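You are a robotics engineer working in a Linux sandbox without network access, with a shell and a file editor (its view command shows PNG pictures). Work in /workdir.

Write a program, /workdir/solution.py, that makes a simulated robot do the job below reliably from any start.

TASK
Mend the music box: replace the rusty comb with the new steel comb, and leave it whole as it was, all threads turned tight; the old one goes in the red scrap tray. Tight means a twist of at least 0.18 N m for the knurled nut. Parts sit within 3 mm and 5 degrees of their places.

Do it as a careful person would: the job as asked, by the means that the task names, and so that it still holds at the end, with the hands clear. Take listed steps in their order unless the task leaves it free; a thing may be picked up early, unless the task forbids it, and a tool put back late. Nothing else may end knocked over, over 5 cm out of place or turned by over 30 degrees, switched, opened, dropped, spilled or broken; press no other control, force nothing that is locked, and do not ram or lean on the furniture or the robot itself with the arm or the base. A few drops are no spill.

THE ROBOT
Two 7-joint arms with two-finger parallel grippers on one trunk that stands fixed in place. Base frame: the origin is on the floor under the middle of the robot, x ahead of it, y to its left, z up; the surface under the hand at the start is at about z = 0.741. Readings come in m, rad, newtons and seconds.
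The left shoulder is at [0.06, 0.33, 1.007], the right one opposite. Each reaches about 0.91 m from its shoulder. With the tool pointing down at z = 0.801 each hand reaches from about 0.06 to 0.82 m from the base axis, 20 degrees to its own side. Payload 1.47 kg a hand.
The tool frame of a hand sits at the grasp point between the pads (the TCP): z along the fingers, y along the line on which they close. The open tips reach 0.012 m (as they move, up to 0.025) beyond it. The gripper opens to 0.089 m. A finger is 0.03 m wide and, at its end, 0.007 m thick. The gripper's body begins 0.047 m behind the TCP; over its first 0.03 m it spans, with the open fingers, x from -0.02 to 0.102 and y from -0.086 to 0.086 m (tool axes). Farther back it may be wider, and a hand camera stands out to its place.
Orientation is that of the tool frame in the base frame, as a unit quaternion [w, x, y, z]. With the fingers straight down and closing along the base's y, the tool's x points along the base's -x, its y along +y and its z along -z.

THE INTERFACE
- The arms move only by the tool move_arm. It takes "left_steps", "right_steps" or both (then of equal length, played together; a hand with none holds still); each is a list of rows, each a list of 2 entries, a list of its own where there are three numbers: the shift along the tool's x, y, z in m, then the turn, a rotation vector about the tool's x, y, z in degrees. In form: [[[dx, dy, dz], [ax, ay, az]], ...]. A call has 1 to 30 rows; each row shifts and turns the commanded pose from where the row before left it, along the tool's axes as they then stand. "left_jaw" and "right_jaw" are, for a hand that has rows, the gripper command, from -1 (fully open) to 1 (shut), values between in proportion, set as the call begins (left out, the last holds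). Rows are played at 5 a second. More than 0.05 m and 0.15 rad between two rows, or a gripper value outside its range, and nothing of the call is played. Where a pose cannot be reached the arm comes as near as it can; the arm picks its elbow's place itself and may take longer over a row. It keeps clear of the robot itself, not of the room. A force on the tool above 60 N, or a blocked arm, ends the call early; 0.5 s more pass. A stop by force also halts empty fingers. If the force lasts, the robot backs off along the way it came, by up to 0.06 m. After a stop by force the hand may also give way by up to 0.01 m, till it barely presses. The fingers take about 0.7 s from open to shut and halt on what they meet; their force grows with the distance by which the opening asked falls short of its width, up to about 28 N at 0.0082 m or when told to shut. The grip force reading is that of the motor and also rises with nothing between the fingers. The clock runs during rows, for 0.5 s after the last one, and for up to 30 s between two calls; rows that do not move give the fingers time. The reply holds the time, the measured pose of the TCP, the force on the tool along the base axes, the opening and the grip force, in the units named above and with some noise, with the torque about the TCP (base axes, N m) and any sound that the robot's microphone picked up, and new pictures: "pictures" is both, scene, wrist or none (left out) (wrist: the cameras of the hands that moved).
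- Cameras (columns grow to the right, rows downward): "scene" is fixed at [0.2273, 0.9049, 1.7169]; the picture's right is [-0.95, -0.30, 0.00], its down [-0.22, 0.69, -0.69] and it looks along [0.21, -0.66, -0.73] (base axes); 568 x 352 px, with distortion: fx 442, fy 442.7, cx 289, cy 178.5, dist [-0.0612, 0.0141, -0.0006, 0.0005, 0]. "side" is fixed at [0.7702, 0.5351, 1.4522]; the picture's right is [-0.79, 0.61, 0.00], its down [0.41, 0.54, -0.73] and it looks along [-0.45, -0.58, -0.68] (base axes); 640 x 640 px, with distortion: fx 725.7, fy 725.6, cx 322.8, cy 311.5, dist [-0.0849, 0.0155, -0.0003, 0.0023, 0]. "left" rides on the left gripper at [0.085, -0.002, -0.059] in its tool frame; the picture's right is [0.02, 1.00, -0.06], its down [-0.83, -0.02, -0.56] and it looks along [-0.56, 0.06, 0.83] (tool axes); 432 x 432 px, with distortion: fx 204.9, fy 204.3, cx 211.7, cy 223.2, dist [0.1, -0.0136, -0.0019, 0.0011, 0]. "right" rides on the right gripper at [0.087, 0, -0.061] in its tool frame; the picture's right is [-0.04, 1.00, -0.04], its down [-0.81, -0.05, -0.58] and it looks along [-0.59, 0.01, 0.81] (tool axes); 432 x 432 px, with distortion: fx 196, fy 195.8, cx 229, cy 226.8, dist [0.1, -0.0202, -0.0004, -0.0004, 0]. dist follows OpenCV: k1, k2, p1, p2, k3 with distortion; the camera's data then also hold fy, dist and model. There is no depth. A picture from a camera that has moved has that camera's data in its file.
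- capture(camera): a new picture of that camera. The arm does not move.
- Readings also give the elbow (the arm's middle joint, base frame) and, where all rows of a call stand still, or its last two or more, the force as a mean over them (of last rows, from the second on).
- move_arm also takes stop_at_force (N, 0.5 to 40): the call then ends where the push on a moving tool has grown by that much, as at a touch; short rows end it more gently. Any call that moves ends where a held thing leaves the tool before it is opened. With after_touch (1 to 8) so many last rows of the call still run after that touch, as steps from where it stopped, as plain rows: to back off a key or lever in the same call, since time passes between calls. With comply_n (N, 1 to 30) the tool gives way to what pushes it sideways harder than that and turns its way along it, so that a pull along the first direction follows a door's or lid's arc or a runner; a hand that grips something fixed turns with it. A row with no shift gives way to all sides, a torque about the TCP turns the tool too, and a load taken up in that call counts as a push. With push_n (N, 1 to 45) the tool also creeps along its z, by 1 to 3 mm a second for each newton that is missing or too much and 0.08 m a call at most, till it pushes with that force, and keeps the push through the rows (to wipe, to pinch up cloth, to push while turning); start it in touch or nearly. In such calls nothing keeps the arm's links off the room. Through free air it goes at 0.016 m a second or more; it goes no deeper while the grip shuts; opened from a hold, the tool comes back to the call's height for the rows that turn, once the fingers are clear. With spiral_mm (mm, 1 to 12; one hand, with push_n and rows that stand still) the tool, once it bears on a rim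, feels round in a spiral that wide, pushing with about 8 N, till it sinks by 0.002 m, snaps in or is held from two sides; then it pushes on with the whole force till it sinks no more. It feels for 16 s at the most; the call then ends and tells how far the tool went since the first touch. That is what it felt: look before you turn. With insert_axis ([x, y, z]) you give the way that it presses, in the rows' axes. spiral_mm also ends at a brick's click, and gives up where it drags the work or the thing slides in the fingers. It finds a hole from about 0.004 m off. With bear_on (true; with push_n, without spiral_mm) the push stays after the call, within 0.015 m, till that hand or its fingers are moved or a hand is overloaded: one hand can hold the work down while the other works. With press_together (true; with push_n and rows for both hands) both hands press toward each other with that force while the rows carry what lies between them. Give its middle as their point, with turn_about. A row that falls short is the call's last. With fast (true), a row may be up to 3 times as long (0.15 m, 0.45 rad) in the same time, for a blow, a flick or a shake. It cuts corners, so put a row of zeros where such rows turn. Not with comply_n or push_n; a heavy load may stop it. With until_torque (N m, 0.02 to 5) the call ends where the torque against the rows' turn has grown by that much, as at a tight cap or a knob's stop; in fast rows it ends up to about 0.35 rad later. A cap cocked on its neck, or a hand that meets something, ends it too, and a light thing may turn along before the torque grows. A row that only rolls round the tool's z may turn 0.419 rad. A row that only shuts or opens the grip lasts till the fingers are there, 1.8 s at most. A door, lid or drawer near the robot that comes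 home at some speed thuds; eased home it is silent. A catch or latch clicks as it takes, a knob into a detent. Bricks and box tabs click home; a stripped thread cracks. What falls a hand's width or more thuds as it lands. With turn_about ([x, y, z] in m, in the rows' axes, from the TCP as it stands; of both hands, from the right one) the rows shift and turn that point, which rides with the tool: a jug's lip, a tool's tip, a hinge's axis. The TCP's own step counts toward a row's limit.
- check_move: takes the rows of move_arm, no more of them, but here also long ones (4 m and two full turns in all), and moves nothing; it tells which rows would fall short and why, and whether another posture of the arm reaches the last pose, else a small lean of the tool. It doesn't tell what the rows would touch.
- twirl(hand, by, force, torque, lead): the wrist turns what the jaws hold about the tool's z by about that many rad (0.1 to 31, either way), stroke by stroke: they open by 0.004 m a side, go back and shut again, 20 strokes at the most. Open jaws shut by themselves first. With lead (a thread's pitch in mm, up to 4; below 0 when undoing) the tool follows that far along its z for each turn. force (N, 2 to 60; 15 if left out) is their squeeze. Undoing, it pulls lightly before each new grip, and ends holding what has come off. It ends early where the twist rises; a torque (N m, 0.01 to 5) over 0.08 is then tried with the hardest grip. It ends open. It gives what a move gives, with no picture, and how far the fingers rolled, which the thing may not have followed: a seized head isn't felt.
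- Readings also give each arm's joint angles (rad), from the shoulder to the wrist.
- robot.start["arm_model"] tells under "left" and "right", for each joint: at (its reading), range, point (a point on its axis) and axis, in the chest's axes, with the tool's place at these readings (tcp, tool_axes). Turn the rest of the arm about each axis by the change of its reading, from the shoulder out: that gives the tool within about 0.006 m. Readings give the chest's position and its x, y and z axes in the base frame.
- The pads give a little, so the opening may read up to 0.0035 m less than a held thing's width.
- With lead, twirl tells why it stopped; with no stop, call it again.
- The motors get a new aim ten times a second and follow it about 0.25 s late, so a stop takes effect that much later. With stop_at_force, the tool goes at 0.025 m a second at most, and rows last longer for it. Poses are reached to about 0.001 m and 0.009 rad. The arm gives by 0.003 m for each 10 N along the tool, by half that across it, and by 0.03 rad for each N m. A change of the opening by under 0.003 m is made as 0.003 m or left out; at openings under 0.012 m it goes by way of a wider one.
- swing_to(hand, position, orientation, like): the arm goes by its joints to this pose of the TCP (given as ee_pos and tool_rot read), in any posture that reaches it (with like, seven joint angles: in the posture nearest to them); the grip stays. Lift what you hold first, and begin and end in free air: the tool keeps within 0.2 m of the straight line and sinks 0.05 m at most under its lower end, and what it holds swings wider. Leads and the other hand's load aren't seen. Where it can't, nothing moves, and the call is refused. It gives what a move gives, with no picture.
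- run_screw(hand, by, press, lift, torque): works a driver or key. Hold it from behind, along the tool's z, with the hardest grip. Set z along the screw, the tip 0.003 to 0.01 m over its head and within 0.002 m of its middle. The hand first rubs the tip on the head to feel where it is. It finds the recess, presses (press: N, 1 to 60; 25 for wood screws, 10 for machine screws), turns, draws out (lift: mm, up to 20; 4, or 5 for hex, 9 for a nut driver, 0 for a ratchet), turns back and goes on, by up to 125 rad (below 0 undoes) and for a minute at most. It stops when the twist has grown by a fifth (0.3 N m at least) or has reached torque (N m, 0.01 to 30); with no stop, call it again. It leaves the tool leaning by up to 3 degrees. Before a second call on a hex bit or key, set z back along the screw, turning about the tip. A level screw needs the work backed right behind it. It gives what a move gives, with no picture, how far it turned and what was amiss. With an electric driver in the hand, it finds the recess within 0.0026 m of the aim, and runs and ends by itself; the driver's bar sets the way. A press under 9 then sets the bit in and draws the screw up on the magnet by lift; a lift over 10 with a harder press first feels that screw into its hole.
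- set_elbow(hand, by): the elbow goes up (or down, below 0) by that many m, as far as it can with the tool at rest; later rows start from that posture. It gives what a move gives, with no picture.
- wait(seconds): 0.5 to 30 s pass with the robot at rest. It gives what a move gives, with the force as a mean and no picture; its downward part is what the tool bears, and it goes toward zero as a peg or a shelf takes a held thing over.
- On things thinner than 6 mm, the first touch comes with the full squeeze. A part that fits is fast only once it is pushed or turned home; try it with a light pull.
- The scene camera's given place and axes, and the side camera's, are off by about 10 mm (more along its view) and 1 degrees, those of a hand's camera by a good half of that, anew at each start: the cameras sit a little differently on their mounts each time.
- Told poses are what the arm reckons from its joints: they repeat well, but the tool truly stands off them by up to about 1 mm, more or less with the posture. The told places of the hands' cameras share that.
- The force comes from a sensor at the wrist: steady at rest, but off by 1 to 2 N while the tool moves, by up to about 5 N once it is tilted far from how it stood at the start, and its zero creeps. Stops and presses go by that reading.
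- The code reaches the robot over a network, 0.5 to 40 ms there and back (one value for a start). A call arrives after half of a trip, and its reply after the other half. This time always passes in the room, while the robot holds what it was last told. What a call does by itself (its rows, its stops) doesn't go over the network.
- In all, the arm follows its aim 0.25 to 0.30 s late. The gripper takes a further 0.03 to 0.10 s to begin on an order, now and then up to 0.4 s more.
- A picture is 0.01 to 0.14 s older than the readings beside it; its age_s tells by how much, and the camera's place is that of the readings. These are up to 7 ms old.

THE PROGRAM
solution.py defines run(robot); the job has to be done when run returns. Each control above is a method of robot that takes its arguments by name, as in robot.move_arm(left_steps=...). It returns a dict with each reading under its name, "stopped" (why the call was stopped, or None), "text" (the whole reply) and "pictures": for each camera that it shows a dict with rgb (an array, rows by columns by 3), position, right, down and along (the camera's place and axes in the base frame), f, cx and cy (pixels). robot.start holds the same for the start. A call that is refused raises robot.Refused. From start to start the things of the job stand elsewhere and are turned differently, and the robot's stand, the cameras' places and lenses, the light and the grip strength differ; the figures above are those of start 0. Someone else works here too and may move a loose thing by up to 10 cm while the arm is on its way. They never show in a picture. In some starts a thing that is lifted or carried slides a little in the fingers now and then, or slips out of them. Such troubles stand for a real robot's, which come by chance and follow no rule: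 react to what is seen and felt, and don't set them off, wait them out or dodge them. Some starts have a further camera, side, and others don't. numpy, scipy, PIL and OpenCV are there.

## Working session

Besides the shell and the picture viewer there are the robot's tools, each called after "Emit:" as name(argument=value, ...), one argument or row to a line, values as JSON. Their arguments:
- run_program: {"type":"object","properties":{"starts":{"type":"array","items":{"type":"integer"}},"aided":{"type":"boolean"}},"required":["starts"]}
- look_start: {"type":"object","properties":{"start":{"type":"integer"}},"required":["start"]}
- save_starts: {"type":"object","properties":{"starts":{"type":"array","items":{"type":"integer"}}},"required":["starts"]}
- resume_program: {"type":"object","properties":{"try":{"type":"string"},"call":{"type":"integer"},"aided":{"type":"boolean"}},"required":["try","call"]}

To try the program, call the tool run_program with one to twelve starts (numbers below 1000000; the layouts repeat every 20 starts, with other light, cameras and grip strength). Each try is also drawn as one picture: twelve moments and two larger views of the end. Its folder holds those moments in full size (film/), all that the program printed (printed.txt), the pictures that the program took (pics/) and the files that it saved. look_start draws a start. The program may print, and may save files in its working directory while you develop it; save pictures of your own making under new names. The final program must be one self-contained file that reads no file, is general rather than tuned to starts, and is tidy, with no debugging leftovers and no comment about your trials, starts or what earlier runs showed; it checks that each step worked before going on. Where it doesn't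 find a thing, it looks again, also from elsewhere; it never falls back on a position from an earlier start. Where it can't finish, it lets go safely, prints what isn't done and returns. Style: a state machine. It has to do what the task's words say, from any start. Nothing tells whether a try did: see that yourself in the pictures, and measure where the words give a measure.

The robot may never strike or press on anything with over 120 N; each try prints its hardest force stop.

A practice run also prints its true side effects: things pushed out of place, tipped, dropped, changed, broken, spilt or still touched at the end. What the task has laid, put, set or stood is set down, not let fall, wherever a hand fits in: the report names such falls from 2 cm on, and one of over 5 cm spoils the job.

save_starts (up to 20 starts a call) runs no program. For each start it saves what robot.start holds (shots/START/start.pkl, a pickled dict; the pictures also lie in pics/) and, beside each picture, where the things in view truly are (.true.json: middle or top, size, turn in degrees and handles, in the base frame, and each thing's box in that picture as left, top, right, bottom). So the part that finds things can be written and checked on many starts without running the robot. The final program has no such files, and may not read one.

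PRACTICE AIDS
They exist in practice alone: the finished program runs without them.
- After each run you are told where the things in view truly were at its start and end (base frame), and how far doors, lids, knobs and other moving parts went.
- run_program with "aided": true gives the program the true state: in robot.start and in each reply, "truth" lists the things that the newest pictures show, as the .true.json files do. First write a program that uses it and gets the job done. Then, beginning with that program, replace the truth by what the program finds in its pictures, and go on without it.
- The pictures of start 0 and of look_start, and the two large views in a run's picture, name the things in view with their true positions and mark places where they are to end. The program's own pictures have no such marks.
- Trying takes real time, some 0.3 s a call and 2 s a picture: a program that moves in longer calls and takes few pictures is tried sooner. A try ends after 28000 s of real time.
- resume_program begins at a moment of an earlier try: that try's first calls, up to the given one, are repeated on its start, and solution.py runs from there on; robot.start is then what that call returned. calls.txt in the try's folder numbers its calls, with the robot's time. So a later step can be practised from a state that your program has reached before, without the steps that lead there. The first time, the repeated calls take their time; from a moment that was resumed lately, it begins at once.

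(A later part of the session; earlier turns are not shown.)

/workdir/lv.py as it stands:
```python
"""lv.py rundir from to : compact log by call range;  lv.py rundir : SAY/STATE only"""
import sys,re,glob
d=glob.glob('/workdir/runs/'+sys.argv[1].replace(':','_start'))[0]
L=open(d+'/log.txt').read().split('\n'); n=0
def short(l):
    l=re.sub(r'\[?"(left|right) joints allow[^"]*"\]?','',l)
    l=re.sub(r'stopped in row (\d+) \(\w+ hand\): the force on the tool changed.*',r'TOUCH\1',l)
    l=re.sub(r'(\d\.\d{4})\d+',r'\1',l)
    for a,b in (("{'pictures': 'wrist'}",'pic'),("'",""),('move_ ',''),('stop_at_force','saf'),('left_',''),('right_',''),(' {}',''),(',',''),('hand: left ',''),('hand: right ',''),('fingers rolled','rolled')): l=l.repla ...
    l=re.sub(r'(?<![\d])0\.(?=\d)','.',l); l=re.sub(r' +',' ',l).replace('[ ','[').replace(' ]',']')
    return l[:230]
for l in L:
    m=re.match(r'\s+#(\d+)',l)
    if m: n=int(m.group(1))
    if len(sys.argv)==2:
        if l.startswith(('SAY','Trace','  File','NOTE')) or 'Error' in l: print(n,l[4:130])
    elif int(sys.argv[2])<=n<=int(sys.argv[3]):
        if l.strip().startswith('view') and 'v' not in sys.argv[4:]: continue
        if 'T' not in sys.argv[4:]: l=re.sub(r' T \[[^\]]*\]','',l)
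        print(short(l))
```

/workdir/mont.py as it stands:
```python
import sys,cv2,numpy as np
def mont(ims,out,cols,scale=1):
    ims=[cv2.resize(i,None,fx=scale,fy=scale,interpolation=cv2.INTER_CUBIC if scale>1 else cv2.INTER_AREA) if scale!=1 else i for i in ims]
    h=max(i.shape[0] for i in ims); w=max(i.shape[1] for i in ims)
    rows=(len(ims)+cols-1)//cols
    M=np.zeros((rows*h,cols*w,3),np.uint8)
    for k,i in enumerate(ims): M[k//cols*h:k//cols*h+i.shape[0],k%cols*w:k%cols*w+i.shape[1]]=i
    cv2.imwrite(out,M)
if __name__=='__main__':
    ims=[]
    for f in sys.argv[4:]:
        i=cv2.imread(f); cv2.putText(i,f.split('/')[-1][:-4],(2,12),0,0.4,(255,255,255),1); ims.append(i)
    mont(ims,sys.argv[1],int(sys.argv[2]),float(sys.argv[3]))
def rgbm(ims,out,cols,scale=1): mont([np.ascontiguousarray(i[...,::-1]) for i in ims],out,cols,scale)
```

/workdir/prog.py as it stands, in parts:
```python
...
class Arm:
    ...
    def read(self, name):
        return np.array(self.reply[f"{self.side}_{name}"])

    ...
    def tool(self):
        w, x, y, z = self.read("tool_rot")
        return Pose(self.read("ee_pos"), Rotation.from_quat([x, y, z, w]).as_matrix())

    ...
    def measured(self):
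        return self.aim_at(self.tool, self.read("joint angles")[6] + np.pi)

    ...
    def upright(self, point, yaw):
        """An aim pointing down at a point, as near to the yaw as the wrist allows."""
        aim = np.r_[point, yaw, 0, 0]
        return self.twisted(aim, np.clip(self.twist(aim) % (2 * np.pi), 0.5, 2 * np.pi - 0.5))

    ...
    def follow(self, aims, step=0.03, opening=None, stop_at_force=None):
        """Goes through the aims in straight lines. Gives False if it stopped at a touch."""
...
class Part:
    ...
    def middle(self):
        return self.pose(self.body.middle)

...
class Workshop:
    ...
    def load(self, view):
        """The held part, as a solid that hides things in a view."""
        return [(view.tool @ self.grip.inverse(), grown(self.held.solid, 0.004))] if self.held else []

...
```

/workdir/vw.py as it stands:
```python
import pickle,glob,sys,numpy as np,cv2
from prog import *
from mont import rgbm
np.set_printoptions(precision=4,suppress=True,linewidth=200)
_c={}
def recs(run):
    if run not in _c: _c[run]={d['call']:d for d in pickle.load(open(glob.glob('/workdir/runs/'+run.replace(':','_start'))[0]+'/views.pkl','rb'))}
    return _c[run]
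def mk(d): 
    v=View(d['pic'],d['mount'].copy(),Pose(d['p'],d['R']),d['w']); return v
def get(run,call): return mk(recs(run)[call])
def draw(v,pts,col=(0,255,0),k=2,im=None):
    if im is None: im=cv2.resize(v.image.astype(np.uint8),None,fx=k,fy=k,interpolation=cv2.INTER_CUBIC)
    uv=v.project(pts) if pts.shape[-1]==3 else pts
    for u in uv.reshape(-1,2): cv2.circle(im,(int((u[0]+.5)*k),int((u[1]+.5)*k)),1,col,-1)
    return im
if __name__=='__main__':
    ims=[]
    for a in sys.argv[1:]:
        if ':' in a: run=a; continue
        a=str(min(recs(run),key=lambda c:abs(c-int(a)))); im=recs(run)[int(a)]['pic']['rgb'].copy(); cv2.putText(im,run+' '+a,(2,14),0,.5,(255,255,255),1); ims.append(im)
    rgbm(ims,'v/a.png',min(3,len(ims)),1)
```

```bash
cd /workdir && python3 lv.py 023:13 392 416 | cut -c1-260
```

```text
 #392 1263.8 l n1 pic p [.4596 .155 .8913] F [-.32 -.26 -.21] w .0888 j [2.1 -1.1 -1.4 .2] [stops so far: 1 the hardest at 60 N]
 #393 1266.8 l n12 {jaw: -1.0} p [.4557 .1284 .9311] F [-.3 .0 -.3] w .0888 j [2.2 -.9 -1.4 1.2] [stops so far: 1 the hardest at 60 N]
 #394 1267.6 l n1 pic p [.4555 .1284 .931] F [-.34 -.12 -.35] w .0888 j [2.2 -.9 -1.4 1.2] [stops so far: 1 the hardest at 60 N]
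 #395 1270.6 l n12 {jaw: -1.0} p [.471 .1205 .9119] F [-.1 -.2 -.3] w .0888 j [2.2 -.7 -1.5 2.1] [stops so far: 1 the hardest at 60 N]
 #396 1271.4 l n1 pic p [.4709 .1205 .9118] F [-.29 -.27 -.28] w .0888 j [2.2 -.7 -1.5 2.1] [stops so far: 1 the hardest at 60 N]
 calib [.4755 .1293 .7315] -26.97 s 1.0019 e .79 h .00 [.0041 -.0018 -.0021 -.0048 -.0007 .0068 .0034]
 #397 1273.7 l n7 p [.4714 .1201 .9614] F [-.2 -.3 -.3] w .0888 j [2.2 -.6 -1.4 2.1] [stops so far: 1 the hardest at 60 N]
 #398 1280.3 l n30 p [.3315 .3632 1.0183] F [-.2 -.4 -.6] w .0888 j [1.7 -1.7 -.7 -.8] [stops so far: 1 the hardest at 60 N]
 #399 1282.5 l n8 p [.299 .4197 1.0323] F [-.2 -.6 -.2] w .0888 j [1.7 -1.8 -.5 -1.4] [stops so far: 1 the hardest at 60 N]
 #400 1288.9 r n29 {jaw: -1.0} p [.5604 -.2081 .891] F [.7 .0 1.1] w .0888 j [2.3 -.6 -1.9 -2.4] [stops so far: 1 the hardest at 60 N]
 #401 1289.7 r n1 pic p [.5603 -.2081 .8911] F [.63 .0 .97] w .0888 j [2.3 -.6 -1.9 -2.4] [stops so far: 1 the hardest at 60 N]
 fit [401] n136 h0 [.5452 -.2168 .7315] yaw -11.6 tilt .0 d [0. 0. 0.] e .84 h .00
STATE locate call 401 t 1289.7 [([.49 .122 .79] -117.0 0)] grip [.4 .1 26.7]
 #402 1296.3 r n30 {jaw: .2801} p [.4823 .1024 .8614] F [.8 .0 .6] w .0324 j [3.1 -1.3 -1.6 .2] [right hand out of reach approached as far as the arm can: row 28 (row 28: joint 1 at its end (1 is at the shoulder); short by .005 m 
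 #403 1297.3 r n2 p [.4821 .1024 .8615] F [.67 .02 .75] w .0324 j [3.1 -1.3 -1.6 .2] [stops so far: 1 the hardest at 60 N]
SAY locate: the arm fell short of its aim
STATE recover call 403 t 1297.3 [([.49 .122 .79] -117.0 0)] grip [.4 .1 26.7]
 #404 1298.5 l n3 {jaw: -1.0} p [.299 .4197 1.0322] F [-.3 -.31 -.28] w .0888 j [1.7 -1.8 -.5 -1.4] [stops so far: 1 the hardest at 60 N]
 #405 1299.5 r n2 p [.4821 .1024 .8615] F [.66 .01 .73] w .0324 j [3.1 -1.3 -1.6 .2] [stops so far: 1 the hardest at 60 N]
 #406 1300.6 r n3 {jaw: .2719} p [.4821 .1024 .8615] F [.67 .0 .74] w .0324 j [3.1 -1.3 -1.6 .2] [stops so far: 1 the hardest at 60 N]
 #407 1301.6 r n6 p [.4832 .1009 .8755] F [.3 -.1 .7] w .0324 j [3.1 -1.2 -1.6 .2] [right hand out of reach approached as far as the arm can: row 2 (row 2: joint 1 at its end (1 is at the shoulder); short by .006 m and .0 rad) sto
 #408 1302.6 r n2 p [.4831 .1012 .8756] F [.29 -.04 .77] w .0324 j [3.1 -1.2 -1.6 .2] [stops so far: 1 the hardest at 60 N]
SAY recover: the arm fell short of its aim
STATE recover call 408 t 1302.6 [([.49 .122 .79] -117.0 0)] grip [.4 .1 26.7]
 #409 1303.8 l n3 {jaw: -1.0} p [.299 .4197 1.0322] F [-.27 -.29 -.26] w .0888 j [1.7 -1.8 -.5 -1.4] [stops so far: 1 the hardest at 60 N]
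 #410 1304.7 r n2 p [.4831 .1012 .8756] F [.32 -.03 .74] w .0324 j [3.1 -1.2 -1.6 .2] [stops so far: 1 the hardest at 60 N]
 #411 1305.9 r n3 {jaw: .2719} p [.4831 .1012 .8756] F [.32 -.02 .76] w .0324 j [3.1 -1.2 -1.6 .2] [stops so far: 1 the hardest at 60 N]
 #412 1306.9 r n6 p [.4845 .1003 .8889] F [.6 .2 1.2] w .0324 j [3.1 -1.2 -1.6 .1] [right hand out of reach approached as far as the arm can: row 2 (row 2: joint 1 at its end (1 is at the shoulder); short by .006 m and .0 rad) sto
 #413 1307.9 r n2 p [.4843 .1006 .889] F [.64 .08 1.2] w .0324 j [3.1 -1.2 -1.6 .1] [stops so far: 1 the hardest at 60 N]
SAY recover: the arm fell short of its aim
STATE recover call 413 t 1307.9 [([.49 .122 .79] -117.0 0)] grip [.4 .1 26.7]
 #414 1309.1 l n3 {jaw: -1.0} p [.299 .4197 1.0322] F [-.28 -.3 -.23] w .0888 j [1.7 -1.8 -.5 -1.4] [stops so far: 1 the hardest at 60 N]
 #415 1310.0 r n2 p [.4843 .1005 .889] F [.64 .06 1.23] w .0324 j [3.1 -1.2 -1.6 .1] [stops so far: 1 the hardest at 60 N]
 #416 1311.2 r n3 {jaw: .2719} p [.4843 .1006 .889] F [.68 .06 1.24] w .0324 j [3.1 -1.2 -1.6 .1] [stops so far: 1 the hardest at 60 N]
```

```bash
cd /workdir && python3 lv.py 023:2 945 975 | cut -c1-220
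```

```text
 #945 2774.7 r n21 {jaw: -1.0} p [.5233 -.1837 .8556] F [.0 1.0 -.6] w .0887 j [2.3 -1.7 -1.3 2.6] 
 #946 2775.4 r n1 pic p [.5232 -.1838 .8556] F [-.04 .88 -.62] w .0887 j [2.3 -1.7 -1.3 2.6] 
NOTE hunt12 [-86 -158 110] t90 c.08 e.03 off 158 t90
STATE search_table call 946 t 2775.4 [([.547 -.37 .759] 110.0 90) ([.669 -.205 .755] -28.0 0)] grip [.5 -.6 28.6]
 #947 2782.6 r n7 {jaw: -1.0} p [.5198 -.1497 .9176] F [.3 1.0 -.7] w .0887 j [2.4 -1.6 -1.2 2.7] 
 #948 2783.4 r n1 pic p [.5197 -.1498 .9174] F [.22 1.09 -.58] w .0887 j [2.4 -1.6 -1.2 2.7] 
NOTE hunt1 [-66 -142 23] t90 c.39 e.24 off 132 t0
 #949 2788.1 r n12 {jaw: -1.0} p [.4808 -.1757 .9683] F [.5 1.1 -.8] w .0887 j [2.4 -1.6 -1. 1.7] 
 #950 2788.8 r n1 pic p [.4809 -.1757 .9682] F [.38 1.08 -.69] w .0887 j [2.4 -1.6 -1. 1.7] 
NOTE hunt1 [-83 34 115] t131 c.61 e.21 off 289 t0
 #951 2793.2 r n10 {jaw: -1.0} p [.3801 -.1761 .9482] F [.1 1.1 -.7] w .0887 j [2.2 -1.7 -1. 2.] 
 #952 2794.0 r n1 pic p [.3804 -.176 .9483] F [.13 .99 -.71] w .0887 j [2.2 -1.7 -1. 2.] 
NOTE hunt1 [-122 56 105] t63 c.24 e.21 off 323 t0
 #953 2799.8 r n17 {jaw: -1.0} p [.48 -.0258 .9488] F [.2 .7 -.6] w .0887 j [2.7 -1.5 -1.2 1.9] 
 #954 2800.5 r n1 pic p [.4799 -.0259 .9487] F [.21 .76 -.52] w .0887 j [2.7 -1.5 -1.2 1.9] 
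NOTE hunt1 [-130 -20 99] t132 c.28 e.32 off 263 t90
 #955 2808.3 r n27 {jaw: -1.0} p [.48 -.3247 .9483] F [-.1 1.2 -.6] w .0887 j [2. -1.7 -1. 1.5] 
 #956 2809.1 r n1 pic p [.48 -.3245 .9482] F [-.04 1.3 -.61] w .0887 j [2. -1.7 -1. 1.5] 
NOTE hunt1 [-85 -164 71] t62 c.52 e.25 off 132 t90
 #957 2814.9 r n17 {jaw: -1.0} p [.6008 -.1739 .9483] F [.1 1.0 -.4] w .0887 j [2.5 -1.5 -1.1 1.5] 
 #958 2815.7 r n1 pic p [.6006 -.1741 .9482] F [.13 1.02 -.48] w .0887 j [2.5 -1.5 -1.1 1.5] 
NOTE hunt1 [129 -205 37] t98 c.59 e.44 off 82 t0
 #959 2823.0 r n28 {jaw: -1.0} p [.4955 .0866 .9488] F [.1 1.4 -.6] w .0887 j [3.1 -1.1 -1.6 1.8] [right hand out of reach approached as far as the arm can: row 24 (row 24: joint 1 at its end (1 is at the shoulder); shor
 #960 2824.0 r n2 p [.4957 .0864 .9484] F [.32 1.33 -.55] w .0887 j [3.1 -1.1 -1.6 1.8] 
SAY search_table: the arm fell short of its aim
STATE recover call 960 t 2824.0 [([.547 -.37 .759] 110.0 90) ([.669 -.205 .755] -28.0 0)] grip [.5 -.6 28.6]
 #961 2825.1 l n3 {jaw: -1.0} p [.3011 .4208 1.0472] F [.07 -.82 -.06] w .0887 j [.7 -1.1 -.6 -2.2] 
 #962 2826.1 r n2 p [.4957 .0864 .9485] F [.3 1.31 -.52] w .0887 j [3.1 -1.1 -1.6 1.8] 
 #963 2827.3 r n3 {jaw: -.9932} p [.4957 .0864 .9485] F [.3 1.32 -.51] w .0887 j [3.1 -1.1 -1.6 1.8] 
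 #964 2828.4 r n7 p [.499 .0839 .9642] F [.1 1.2 -.8] w .0887 j [3.1 -1.1 -1.6 1.8] [right hand out of reach approached as far as the arm can: row 3 (row 3: joint 1 at its end (1 is at the shoulder); short by .008 m and 
 #965 2829.4 r n2 p [.4989 .0839 .964] F [.08 1.18 -.75] w .0887 j [3.1 -1.1 -1.6 1.8] 
SAY recover: the arm fell short of its aim
STATE recover call 965 t 2829.4 [([.547 -.37 .759] 110.0 90) ([.669 -.205 .755] -28.0 0)] grip [.5 -.6 28.6]
 #966 2830.5 l n3 {jaw: -1.0} p [.3011 .4208 1.0473] F [.09 -.84 -.12] w .0887 j [.7 -1.1 -.6 -2.2] 
 #967 2831.5 r n2 p [.4989 .0839 .964] F [.07 1.16 -.75] w .0887 j [3.1 -1.1 -1.6 1.8] 
 #968 2832.7 r n3 {jaw: -.9932} p [.499 .0839 .964] F [.07 1.17 -.73] w .0887 j [3.1 -1.1 -1.6 1.8] 
 #969 2833.6 r n7 p [.4998 .0823 .9734] F [.2 1.3 -.9] w .0887 j [3.1 -1.1 -1.6 1.8] [right hand out of reach approached as far as the arm can: row 2 (row 2: joint 1 at its end (1 is at the shoulder); short by .008 m and
 #970 2834.6 r n2 p [.4997 .0824 .9733] F [.17 1.41 -.85] w .0887 j [3.1 -1.1 -1.6 1.8] 
SAY recover: the arm fell short of its aim
STATE recover call 970 t 2834.6 [([.547 -.37 .759] 110.0 90) ([.669 -.205 .755] -28.0 0)] grip [.5 -.6 28.6]
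 #971 2835.7 l n3 {jaw: -1.0} p [.3011 .4208 1.0473] F [.09 -.86 -.15] w .0887 j [.7 -1.1 -.6 -2.2] 
 #972 2836.7 r n2 p [.4997 .0824 .9733] F [.15 1.4 -.86] w .0887 j [3.1 -1.1 -1.6 1.8] 
 #973 2837.9 r n3 {jaw: -.9932} p [.4997 .0824 .9733] F [.16 1.42 -.85] w .0887 j [3.1 -1.1 -1.6 1.8] 
 #974 2838.6 r n6 p [.5011 .0818 .98] F [.3 1.2 -1.0] w .0887 j [3.1 -1.1 -1.6 1.8] [right hand out of reach approached as far as the arm can: row 1 (row 1: joint 1 at its end (1 is at the shoulder); short by .004 m and 
 #975 2839.6 r n2 p [.5012 .0816 .9797] F [.3 1.21 -.95] w .0887 j [3.1 -1.1 -1.6 1.8] 
SAY recover: the arm fell short of its aim
STATE recover call 975 t 2839.6 [([.547 -.37 .759] 110.0 90) ([.669 -.205 .755] -28.0 0)] grip [.5 -.6 28.6]
```

```bash
cd /workdir && grep -n "stops so far" runs/023_start13/log.txt | head -1 | cut -c1-400; python3 - <<'E'
import pickle
s=pickle.load(open('shots/0/start.pkl','rb'))
import pprint
m=s['arm_model']
for side in m:
    print(side); pprint.pprint(m[side],width=200)
E
```

```text
161:   #99 353.2 move_ l n4 {'left_jaw': 1.0} p [0.3248, 0.2457, 0.768] F [-0.75, 0.48, 2.42] T [0.0, 0.0, 0.0] w 0.0161 j [ 1.  -0.2 -0.8 -0.9] stopped in row 1 (left hand): the force on the tool passed its limit at 60 N (the readings are from after the stop); the commanded pose is now the measured one ['stops so far: 1, the hardest at 60 N']
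left
{'at': [1.26397, -0.43476, -0.74735, 2.1588, -0.29985, 1.32436, -2.49966],
 'axis': [[0.0, 0.0, -1.0], [0.9533, 0.302, 0.0], [0.1272, -0.4016, -0.9069], [0.513, 0.8092, -0.2864], [-0.7769, 0.5796, 0.2461], [0.598, 0.8015, 0.0], [0.0017, -0.0013, 1.0]],
 'point': [[0.06, 0.33, 0.0], [0.06, 0.33, 0.0], [0.0227, 0.4477, 0.2657], [0.0673, 0.4252, 0.282], [0.3617, 0.2341, 0.2694], [0.3617, 0.2341, 0.2694], [0.4224, 0.1888, 0.1723]],
 'range': [[-3.05433, 3.05433], [-2.02458, 2.05949], [-3.05433, 3.05433], [-0.05236, 3.15905], [-3.05433, 3.05433], [-1.65806, 3.10669], [-3.05433, 3.05433]],
 'slides': [False, False, False, False, False, False, False],
 'tcp': [0.4222, 0.189, 0.0225],
 'tool_axes': [[-1.0, -0.001, 0.0017], [-0.001, 1.0, 0.0013], [-0.0017, 0.0013, -1.0]]}
right
{'at': [1.14005, -0.27943, -0.60947, 1.96978, -0.1597, 1.40447, -2.56546],
 'axis': [[0.0, 0.0, 1.0], [-0.9086, 0.4176, 0.0], [-0.1151, -0.2505, 0.9612], [-0.5153, 0.8423, 0.1578], [0.8273, 0.537, -0.1651], [-0.5444, 0.8388, 0.001], [-0.0001, 0.0011, -1.0]],
 'point': [[0.06, -0.33, 0.0], [0.06, -0.33, 0.0], [0.0263, -0.4034, 0.2816], [0.0708, -0.3784, 0.2935], [0.3715, -0.1979, 0.3124], [0.3715, -0.1979, 0.3124], [0.4353, -0.1565, 0.2155]],
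 'range': [[-3.05433, 3.05433], [-2.02458, 2.05949], [-3.05433, 3.05433], [-0.05236, 3.15905], [-3.05433, 3.05433], [-1.65806, 3.10669], [-3.05433, 3.05433]],
 'slides': [False, False, False, False, False, False, False],
 'tcp': [0.4353, -0.1563, 0.0657],
 'tool_axes': [[-1.0, 0.0005, 0.0001], [0.0005, 1.0, 0.0011], [-0.0001, 0.0011, -1.0]]}
```

```bash
cd /workdir && python3 lv.py 023:13 91 112 | cut -c1-200 | sed 's/\[stops so far.*//'; python3 vw.py 023:13 88 90 92 94 106 108
```

```text
 #91 330.3 r n1 pic p [.4773 .1392 .9116] F [.02 .24 .51] w .0888 j [1.3 .7 -.6 2.3] 
 calib [.4757 .1293 .7315] -27.13 s 1.0019 e .83 h .00 [.0001 .0028 -.003 -.0057 .0018 .0032 .005]
 #92 332.7 r n7 p [.4773 .1387 .9617] F [.1 .2 .4] w .0888 j [1.3 .7 -.7 2.3] 
 #93 339.4 r n30 p [.3677 -.2029 1.0031] F [-.2 .4 .3] w .0888 j [1.3 -.7 -.7 -.1] 
 #94 344.0 r n20 p [.2984 -.4201 1.0298] F [.0 .1 .5] w .0888 j [1.3 -1.5 -.7 -1.8] 
 #95 347.8 l n16 {jaw: .3224} p [.3242 .2451 .8115] F [-.3 -.3 -.1] w .03 j [.9 -.4 -.7 -.8] 
STATE grasp call 95 t 347.8 [([.324 .246 .739] 168.0 180) ([.461 .099 .813] -7.0 0)] grip [0. 0. 29.2]
 #96 348.5 l n1 p [.3241 .2452 .8116] F [-.3 -.3 .0] w .03 j [.9 -.4 -.7 -.8] 
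 #97 349.3 l n1 p [.3242 .246 .8105] F [-.5 -.2 -.1] w .03 j [.9 -.4 -.7 -.8] 
 #98 352.3 l n12 {saf: 5} p [.3244 .2457 .7663] F [-.2 -.4 -.2] w .03 j [1. -.2 -.8 -.9] 
 #99 353.2 l n4 {jaw: 1.0} p [.3248 .2457 .768] F [-.75 .48 2.42] w .0161 j [1. -.2 -.8 -.9] stopped in row 1 (left hand): the force on the tool passed its limit at 60 N (the readings are from after t
STATE lift call 99 t 353.2 [([.325 .246 .739] 166.0 180) ([.461 .099 .813] -7.0 0)] grip [0. 0. -18.3]
 #100 354.8 l n5 {saf: 12} p [.324 .2463 .7782] F [-.3 -.1 -.2] w .0233 j [.9 -.3 -.7 -.8] 
STATE carry call 100 t 354.8 [([.325 .246 .739] 167.0 180) ([.461 .099 .813] -7.0 0)] grip [0. 0. -18.3]
NOTE hand_over
STATE hand_over call 100 t 354.8 [([.325 .246 .739] 167.0 180) ([.461 .099 .813] -7.0 0)] grip [0. 0. -18.3]
 #101 358.6 l n13 p [.3232 .2455 .9122] F [-.5 -.2 -.2] w .0233 j [.9 -.7 -.5 -.8] 
 #102 365.5 l n30 p [.4163 .0253 .9113] F [-.5 -.3 -.2] w .0233 j [2. -1.3 -1.7 -.9] 
 #103 366.4 l n2 p [.4197 .0184 .9107] F [-.4 -.3 -.2] w .0233 j [2. -1.4 -1.7 -.9] 
 #104 373.0 r n30 {jaw: .1000} p [.4022 -.1756 .927] F [-.3 .0 -.1] w .0403 j [1.4 -1.3 -1.7 .2] 
 #105 374.6 r n5 p [.4197 -.1355 .9094] F [-.8 .3 .5] w .0403 j [1.6 -1.5 -1.8 .4] 
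 #106 375.4 r n1 pic p [.4199 -.1355 .9095] F [-.52 .15 .22] w .0403 j [1.6 -1.5 -1.8 .4] 
 #107 376.8 r n4 {jaw: .1000} p [.4191 -.0749 .9101] F [-.4 -.1 .0] w .0403 j [1.7 -1.5 -1.8 .4] 
 #108 377.5 r n1 pic p [.4193 -.0749 .9103] F [-.3 -.13 .03] w .0403 j [1.7 -1.5 -1.8 .4] 
 fit [106 108] n28 h1 [.4186 -.0015 .9136] yaw -89.3 tilt 89.5 d [-1.1 -1.6 2.9] e -.09 h .10
SAY hand_over: the left nut isnt seen in the other hand
STATE recover call 108 t 377.5 [([.325 .246 .739] 167.0 180) ([.461 .099 .813] -7.0 0)] grip [0. 0. -18.3]
 #109 379.0 r n3 {jaw: -.1303} p [.4194 -.0749 .9102] F [-.04 -.14 .14] w .0504 j [1.7 -1.5 -1.8 .4] 
 #110 380.8 r n6 p [.4197 -.1249 .9103] F [-.1 -.1 .3] w .0504 j [1.6 -1.5 -1.8 .4] 
 #111 387.5 r n30 p [.3485 -.3025 .9837] F [.0 1.1 .1] w .0504 j [1.1 -1.4 -1.1 -.6] 
 #112 392.3 r n21 p [.3008 -.4203 1.0319] F [-.3 .7 .5] w .0504 j [1.3 -1.5 -.7 -1.8] 
```

View /workdir/v/a.png

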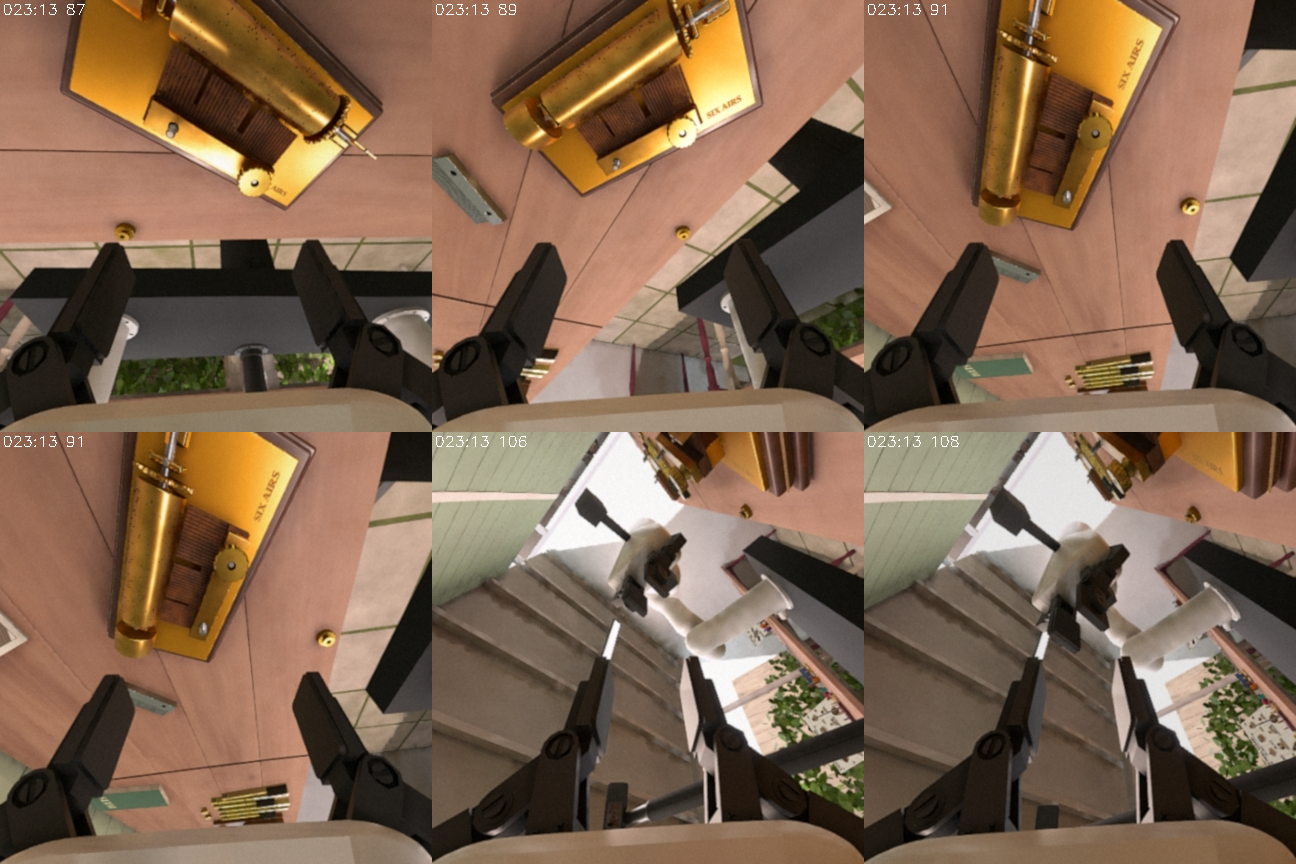

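```bash
cd /workdir && cat > jl.py <<'E'
import re,glob,sys,numpy as np
for d in sorted(glob.glob('runs/%s_start*'%sys.argv[1])):
    R={'l':[],'r':[]}
    for l in open(d+'/log.txt'):
        m=re.match(r'\s+#(\d+) \S+ (\S+) ([lr]) .* p \[([^\]]*)\].* j \[([^\]]*)\]',l)
        if m: R[m[3]].append([int(m[1])]+[float(x) for x in m[4].split(',')]+[float(x) for x in m[5].split()]+[m[2]=='swing'])
    o=d[5:]
    for s in 'lr':
        a=np.array(R[s]); k=a[:,4].argmax(); 
        o+=' | %s max j1 #%d %s %s, j3 %.1f..%.1f j2max %.1f swings %d'%(s,a[k,0],a[k,1:3].round(2),a[k,4:7],a[:,6].min(),a[:,6].max(),a[:,5].max(),a[:,-1].sum())
    print(o)
E
python3 jl.py 016; python3 jl.py 023; grep -h "out of reach" runs/023_start13/log.txt | head -1 | cut -c200-900
```

```text
016_start10 | l max j1 #170 [0.55 0.  ] [ 3.  -0.7 -2.1], j3 -2.1..0.3 j2max 0.9 swings 0 | r max j1 #144 [0.53 0.  ] [0.1 0.5 0.7], j3 0.7..2.5 j2max 1.4 swings 2
016_start15 | l max j1 #66 [ 0.45 -0.03] [ 1.5  0.5 -0.9], j3 -0.9..0.8 j2max 0.6 swings 0 | r max j1 #169 [ 0.44 -0.06] [ 1.4  0.2 -0.8], j3 -1.3..-0.4 j2max 0.3 swings 0
016_start16 | l max j1 #169 [0.56 0.08] [ 2.8 -0.5 -2.1], j3 -2.3..0.2 j2max 0.5 swings 0 | r max j1 #137 [0.53 0.06] [ 1.4  0.8 -1. ], j3 -1.2..-0.6 j2max 1.0 swings 0
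016_start17 | l max j1 #17 [ 0.5  -0.01] [ 1.4  0.4 -0.9], j3 -1.0..0.3 j2max 0.6 swings 0 | r max j1 #150 [ 0.52 -0.13] [ 1.7  0.6 -1.5], j3 -1.5..-0.4 j2max 1.0 swings 0
016_start22 | l max j1 #310 [ 0.51 -0.02] [ 3.  -0.6 -2. ], j3 -2.1..0.6 j2max 0.9 swings 0 | r max j1 #281 [ 0.5  -0.02] [ 1.7  0.6 -1.3], j3 -1.4..-0.5 j2max 0.8 swings 0
016_start23 | l max j1 #222 [0.45 0.02] [ 2.8 -0.3 -2. ], j3 -2.2..0.5 j2max 0.3 swings 0 | r max j1 #191 [0.45 0.03] [ 3.  -0.6 -2.1], j3 -2.4..0.4 j2max 1.1 swings 1
016_start4 | l max j1 #1 [0.38 0.2 ] [ 1.5 -0.7 -0.7], j3 -1.1..1.0 j2max 0.5 swings 2 | r max j1 #169 [0.37 0.04] [ 1.5  0.2 -0.6], j3 -1.2..-0.4 j2max 0.3 swings 0
016_start5 | l max j1 #15 [ 0.38 -0.07] [ 1.1  0.2 -0.2], j3 -0.5..1.3 j2max 0.7 swings 0 | r max j1 #262 [ 0.4  -0.05] [ 2.6 -0.3 -1.9], j3 -1.9..-0.7 j2max -0.1 swings 0
023_start1 | l max j1 #610 [ 0.29 -0.1 ] [ 2.9 -0.4 -1.7], j3 -1.9..0.6 j2max 0.2 swings 0 | r max j1 #678 [0.41 0.08] [ 2.9 -1.1 -1.4], j3 -1.8..-0.4 j2max -0.0 swings 0
023_start13 | l max j1 #133 [0.34 0.26] [ 2.8  0.5 -2.4], j3 -2.9..0.3 j2max 0.8 swings 1 | r max j1 #402 [0.48 0.1 ] [ 3.1 -1.3 -1.6], j3 -3.0..0.1 j2max 0.8 swings 1
023_start17 | l max j1 #116 [0.54 0.35] [ 1.9 -1.3 -1.3], j3 -1.3..-0.1 j2max 0.6 swings 0 | r max j1 #113 [ 0.4  -0.26] [ 2.6  0.6 -2.5], j3 -3.0..-0.5 j2max 1.0 swings 1
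023_start2 | l max j1 #340 [0.3  0.42] [ 2.6  0.8 -3. ], j3 -3.0..0.9 j2max 1.1 swings 1 | r max j1 #959 [0.5  0.09] [ 3.1 -1.1 -1.6], j3 -2.1..-0.4 j2max 0.9 swings 0
023_start3 | l max j1 #474 [ 0.48 -0.07] [ 3.  -1.2 -1.6], j3 -3.0..0.3 j2max 0.8 swings 2 | r max j1 #375 [0.45 0.03] [ 2.8 -1.4 -1.4], j3 -1.8..-0.4 j2max 0.5 swings 0
023_start8 | l max j1 #245 [0.3  0.42] [ 1.2 -1.4 -0.7], j3 -0.7..1.2 j2max 0.2 swings 0 | r max j1 #115 [0.39 0.15] [ 1.1  0.4 -0.2], j3 -0.4..1.1 j2max 1.2 swings 1
as far as the arm can: row 28 (row 28: joint 1 at its end (1 is at the shoulder); short by 0.005 m and 0.017 rad)', 'stops so far: 1, the hardest at 60 N']
```

```bash
cd /workdir
cat > solution.py <<'E'
import sys; sys.path.insert(0,'/workdir')
import numpy as np, prog as P
def run(robot):
    f=open('log.txt','w')
    def show(t,a): f.write('%s %s j %s el %s %s\n'%(t,a.tool.p.round(2),a.read('joint angles').round(2),a.read('elbow').round(2),a.stopped)); f.flush()
    def go(t,a,p,yaw,n=4):
        goal=a.upright(p,yaw)
        for g in np.linspace(a.aim,goal,n+1)[1:]:
            try: a.follow([g],step=0.012)
            except P.Setback as e: f.write(str(e)+'\n')
            show(t,a)
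    def elbow(a,by):
        a.reply=robot.set_elbow(hand=a.side,by=by); a.aim=a.measured(); show('elbow',a)
    def swing(a,like):
        try:
            a.reply=robot.swing_to(hand=a.side,position=a.read('ee_pos').tolist(),orientation=a.read('tool_rot').tolist(),like=list(map(float,like))); a.aim=a.measured(); show('swing t=%.1f'%a.reply['t'],a)
        except robot.Refused as e: f.write('refused %s\n'%e)
    a=P.Arm(robot,'right'); show('start',a)
    rest=[0.3,-0.42,1.04]
    def tour():
        go('tray',a,[.56,-.21,.95],0,2); go('cross',a,[.48,.13,.95],-2.0); go('near',a,[.3,-.15,.95],-1.0,2); go('cross',a,[.48,.13,.95],-2.0,2); go('rest',a,rest,-.6,2)
    l=P.Arm(robot,'left'); l.follow([l.upright([.3,.45,1.05],.6)])
    go('rest',a,rest,-.6,1); tour()
    elbow(a,.3); tour()
    j=a.read('joint angles'); f.write('t=%.1f\n'%a.reply['t']); swing(a,[-1.2,0.5,1.2,j[3],0,1.3,j[6]]); tour(); tour()
E
```

```text
(no output)
```

Emit:
run_program(
  starts=[13],
  aided=true,
)

```text
start 13: the program ran to its end; ended at 174 s after 52 calls; force stops 0; side effects: none; picture: runs/024_start13/film.png
truly, at the start (base frame, m): cylinder music box middle [0.503, 0.115, 0.775], turned -117.0 degrees; steel comb middle [0.632, 0.353, 0.737], turned -45.0 degrees; brass clamp bar middle [0.476, 0.129, 0.8], turned -117.0 degrees; knurled nut middle [0.491, 0.159, 0.814], turned -162.0 degrees; knurled nut middle [0.461, 0.099, 0.813], turned -7.0 degrees; rusty comb middle [0.49, 0.122, 0.79], turned -117.0 degrees; red scrap tray top [0.546, -0.217, 0.735], turned -101.0 degrees; red scrap tray middle [0.546, -0.217, 0.742], turned -101.0 degrees
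truly, at the end (base frame, m): cylinder music box middle [0.503, 0.115, 0.775], turned -117.0 degrees; steel comb middle [0.632, 0.353, 0.737], turned -45.0 degrees; brass clamp bar middle [0.476, 0.129, 0.8], turned -117.0 degrees; knurled nut middle [0.491, 0.159, 0.814], turned -162.0 degrees; knurled nut middle [0.461, 0.099, 0.813], turned -7.0 degrees; rusty comb middle [0.49, 0.122, 0.79], turned -117.0 degrees; red scrap tray top [0.546, -0.217, 0.735], turned -101.0 degrees; red scrap tray middle [0.546, -0.217, 0.742], turned -101.0 degrees
```

```bash
cd /workdir && cat runs/024_start13/log.txt | sed 's/  */ /g'
```

```text
start [ 0.38 -0.09 1.06] j [ 0.83 -0.28 -0.17 2.05 -0.05 1.37 -2.46] el [ 0.05 -0.36 1.3 ] 
rest [ 0.3 -0.42 1.04] j [ 0.38 -0.92 -0.47 2.46 -0.37 1.55 -2.45] el [-0.12 -0.43 1.22] 
tray [ 0.43 -0.31 1. ] j [ 0.68 -0.42 -0.55 2.31 -0.23 1.21 -2.54] el [ 0.02 -0.4 1.29] 
tray [ 0.56 -0.21 0.95] j [ 0.76 0.19 -0.56 1.89 0.11 1.09 -2.89] el [ 0.15 -0.28 1.29] 
cross [ 0.54 -0.12 0.95] j [ 0.88 0.22 -0.52 1.85 0.12 1.11 -2.25] el [ 0.15 -0.26 1.28] 
cross [ 0.52 -0.04 0.95] j [ 1.04 0.3 -0.55 1.76 0.17 1.13 -1.66] el [ 0.15 -0.23 1.27] 
cross [0.5 0.05 0.95] j [ 1.17 0.44 -0.58 1.58 0.25 1.2 -1.07] el [ 0.15 -0.19 1.25] 
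cross [0.48 0.13 0.95] j [ 1.23 0.61 -0.57 1.33 0.33 1.29 -0.5 ] el [ 0.16 -0.15 1.22] 
near [ 0.39 -0.01 0.95] j [ 1.38 -0.02 -0.61 2.11 -0.02 1.04 -0.86] el [ 0.1 -0.3 1.3] 
near [ 0.3 -0.15 0.95] j [ 1.28 -0.69 -0.56 2.6 -0.38 1.18 -1.16] el [ 0.04 -0.48 1.26] 
cross [ 0.39 -0.01 0.95] j [ 1.4 -0.01 -0.62 2.11 -0.01 1.05 -0.87] el [ 0.1 -0.3 1.3] 
cross [0.48 0.13 0.95] j [ 1.24 0.62 -0.6 1.33 0.35 1.3 -0.51] el [ 0.16 -0.14 1.22] 
rest [ 0.39 -0.15 0.99] j [ 1.3 -0.44 -0.68 2.29 -0.29 1.21 -1.08] el [ 0.07 -0.42 1.29] 
rest [ 0.3 -0.42 1.04] j [ 0.98 -1.28 -0.69 2.4 -0.68 1.85 -2.02] el [-0.06 -0.57 1.13] 
elbow [ 0.3 -0.42 1.04] j [-0.06 -0.8 -0.21 2.47 -0.15 1.46 -2.72] el [-0.11 -0.33 1.25] 
tray [ 0.43 -0.31 0.99] j [ 0.16 -0.35 -0.1 2.31 -0.04 1.19 -2.72] el [ 0.01 -0.34 1.3 ] 
tray [ 0.56 -0.21 0.95] j [ 0.26 0.17 -0.02 1.89 0. 1.09 -2.82] el [ 0.16 -0.31 1.29] 
cross [ 0.54 -0.13 0.95] j [ 0.38 0.19 0.02 1.86 -0.01 1.1 -2.17] el [ 0.16 -0.29 1.29] 
cross [ 0.52 -0.04 0.95] j [ 0.52 0.26 0.05 1.76 -0.01 1.13 -1.53] el [ 0.17 -0.27 1.28] 
cross [0.5 0.04 0.95] j [ 0.67 0.38 0.05 1.59 -0.02 1.17 -0.9 ] el [ 0.18 -0.23 1.26] 
cross [0.48 0.13 0.95] j [ 0.82 0.55 0.02 1.33 -0.01 1.26 -0.3 ] el [ 0.2 -0.19 1.23] 
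near [ 0.39 -0.01 0.95] j [ 0.71 -0.02 0.06 2.11 -0. 1.04 -0.87] el [ 0.09 -0.3 1.3 ] 
near [ 0.3 -0.15 0.95] j [ 0.71 -0.58 -0.06 2.62 -0.04 1.1 -1.47] el [-0.03 -0.41 1.28] 
cross [ 0.39 -0.01 0.95] j [ 0.69 -0.01 0.08 2.1 0. 1.05 -0.88] el [ 0.1 -0.29 1.3 ] 
cross [0.48 0.13 0.95] j [ 0.78 0.55 0.06 1.34 -0.03 1.25 -0.3 ] el [ 0.2 -0.19 1.23] 
rest [ 0.39 -0.15 0.99] j [ 0.6 -0.33 -0.08 2.29 -0.03 1.17 -1.3 ] el [ 0.02 -0.36 1.3 ] 
rest [ 0.3 -0.42 1.04] j [ 0.47 -0.96 -0.52 2.45 -0.42 1.58 -2.39] el [-0.12 -0.45 1.21] 
t=91.1
swing t=92.7 [ 0.3 -0.42 1.04] j [-0.26 -0.78 -0.08 2.48 -0.05 1.45 -2.84] el [-0.1 -0.29 1.25] 
tray [ 0.43 -0.32 1. ] j [-0.06 -0.35 0.09 2.31 0.04 1.18 -2.78] el [ 0.01 -0.32 1.3 ] 
tray [ 0.56 -0.21 0.95] j [ 0.05 0.17 0.19 1.89 -0.04 1.09 -2.79] el [ 0.16 -0.32 1.29] 
cross [ 0.54 -0.13 0.95] j [ 0.19 0.19 0.23 1.86 -0.05 1.09 -2.14] el [ 0.16 -0.3 1.28] 
cross [ 0.52 -0.04 0.95] j [ 0.34 0.27 0.25 1.76 -0.08 1.12 -1.48] el [ 0.18 -0.28 1.28] 
cross [0.5 0.04 0.95] j [ 0.51 0.39 0.24 1.6 -0.1 1.17 -0.86] el [ 0.19 -0.24 1.26] 
cross [0.48 0.13 0.95] j [ 0.69 0.56 0.19 1.34 -0.11 1.26 -0.26] el [ 0.21 -0.2 1.23] 
near [ 0.39 -0.01 0.95] j [ 0.53 -0.02 0.24 2.11 0. 1.04 -0.88] el [ 0.09 -0.3 1.3 ] 
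near [ 0.3 -0.15 0.95] j [ 0.56 -0.59 0.07 2.62 0.04 1.1 -1.55] el [-0.04 -0.39 1.28] 
cross [ 0.39 -0.01 0.95] j [ 0.52 -0.01 0.24 2.11 0. 1.05 -0.88] el [ 0.09 -0.3 1.3 ] 
cross [0.48 0.13 0.95] j [ 0.68 0.56 0.22 1.34 -0.12 1.26 -0.25] el [ 0.21 -0.2 1.23] 
rest [ 0.39 -0.15 0.99] j [ 0.4 -0.33 0.09 2.29 0.03 1.17 -1.36] el [ 0.02 -0.34 1.3 ] 
rest [ 0.3 -0.42 1.04] j [ 0.3 -0.9 -0.43 2.46 -0.33 1.52 -2.5 ] el [-0.12 -0.41 1.23] 
tray [ 0.43 -0.32 1. ] j [ 0.58 -0.39 -0.47 2.3 -0.19 1.2 -2.59] el [ 0.01 -0.39 1.3 ] 
tray [ 0.56 -0.21 0.95] j [ 0.66 0.19 -0.45 1.89 0.09 1.09 -2.88] el [ 0.15 -0.29 1.29] 
cross [ 0.54 -0.13 0.95] j [ 0.78 0.2 -0.41 1.86 0.09 1.1 -2.24] el [ 0.15 -0.27 1.28] 
cross [ 0.52 -0.04 0.95] j [ 0.89 0.28 -0.37 1.75 0.11 1.13 -1.61] el [ 0.16 -0.24 1.28] 
cross [0.5 0.04 0.95] j [ 1.04 0.41 -0.41 1.59 0.17 1.18 -1.02] el [ 0.16 -0.2 1.26] 
cross [0.48 0.13 0.95] j [ 1.12 0.58 -0.42 1.33 0.23 1.28 -0.44] el [ 0.17 -0.16 1.22] 
near [ 0.39 -0.01 0.95] j [ 1.2 -0.02 -0.43 2.11 -0.01 1.04 -0.87] el [ 0.1 -0.3 1.3] 
near [ 0.3 -0.15 0.95] j [ 1.14 -0.65 -0.44 2.61 -0.29 1.14 -1.25] el [ 0.02 -0.46 1.27] 
cross [ 0.39 -0.01 0.95] j [ 1.18 -0.01 -0.42 2.11 -0.01 1.05 -0.87] el [ 0.1 -0.3 1.3] 
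cross [0.48 0.13 0.95] j [ 1.13 0.59 -0.44 1.34 0.25 1.27 -0.45] el [ 0.17 -0.16 1.22] 
rest [ 0.39 -0.15 0.99] j [ 1.11 -0.38 -0.53 2.29 -0.21 1.2 -1.16] el [ 0.05 -0.4 1.3 ] 
rest [ 0.3 -0.42 1.04] j [ 0.86 -1.18 -0.67 2.41 -0.63 1.77 -2.11] el [-0.08 -0.55 1.16] 
```

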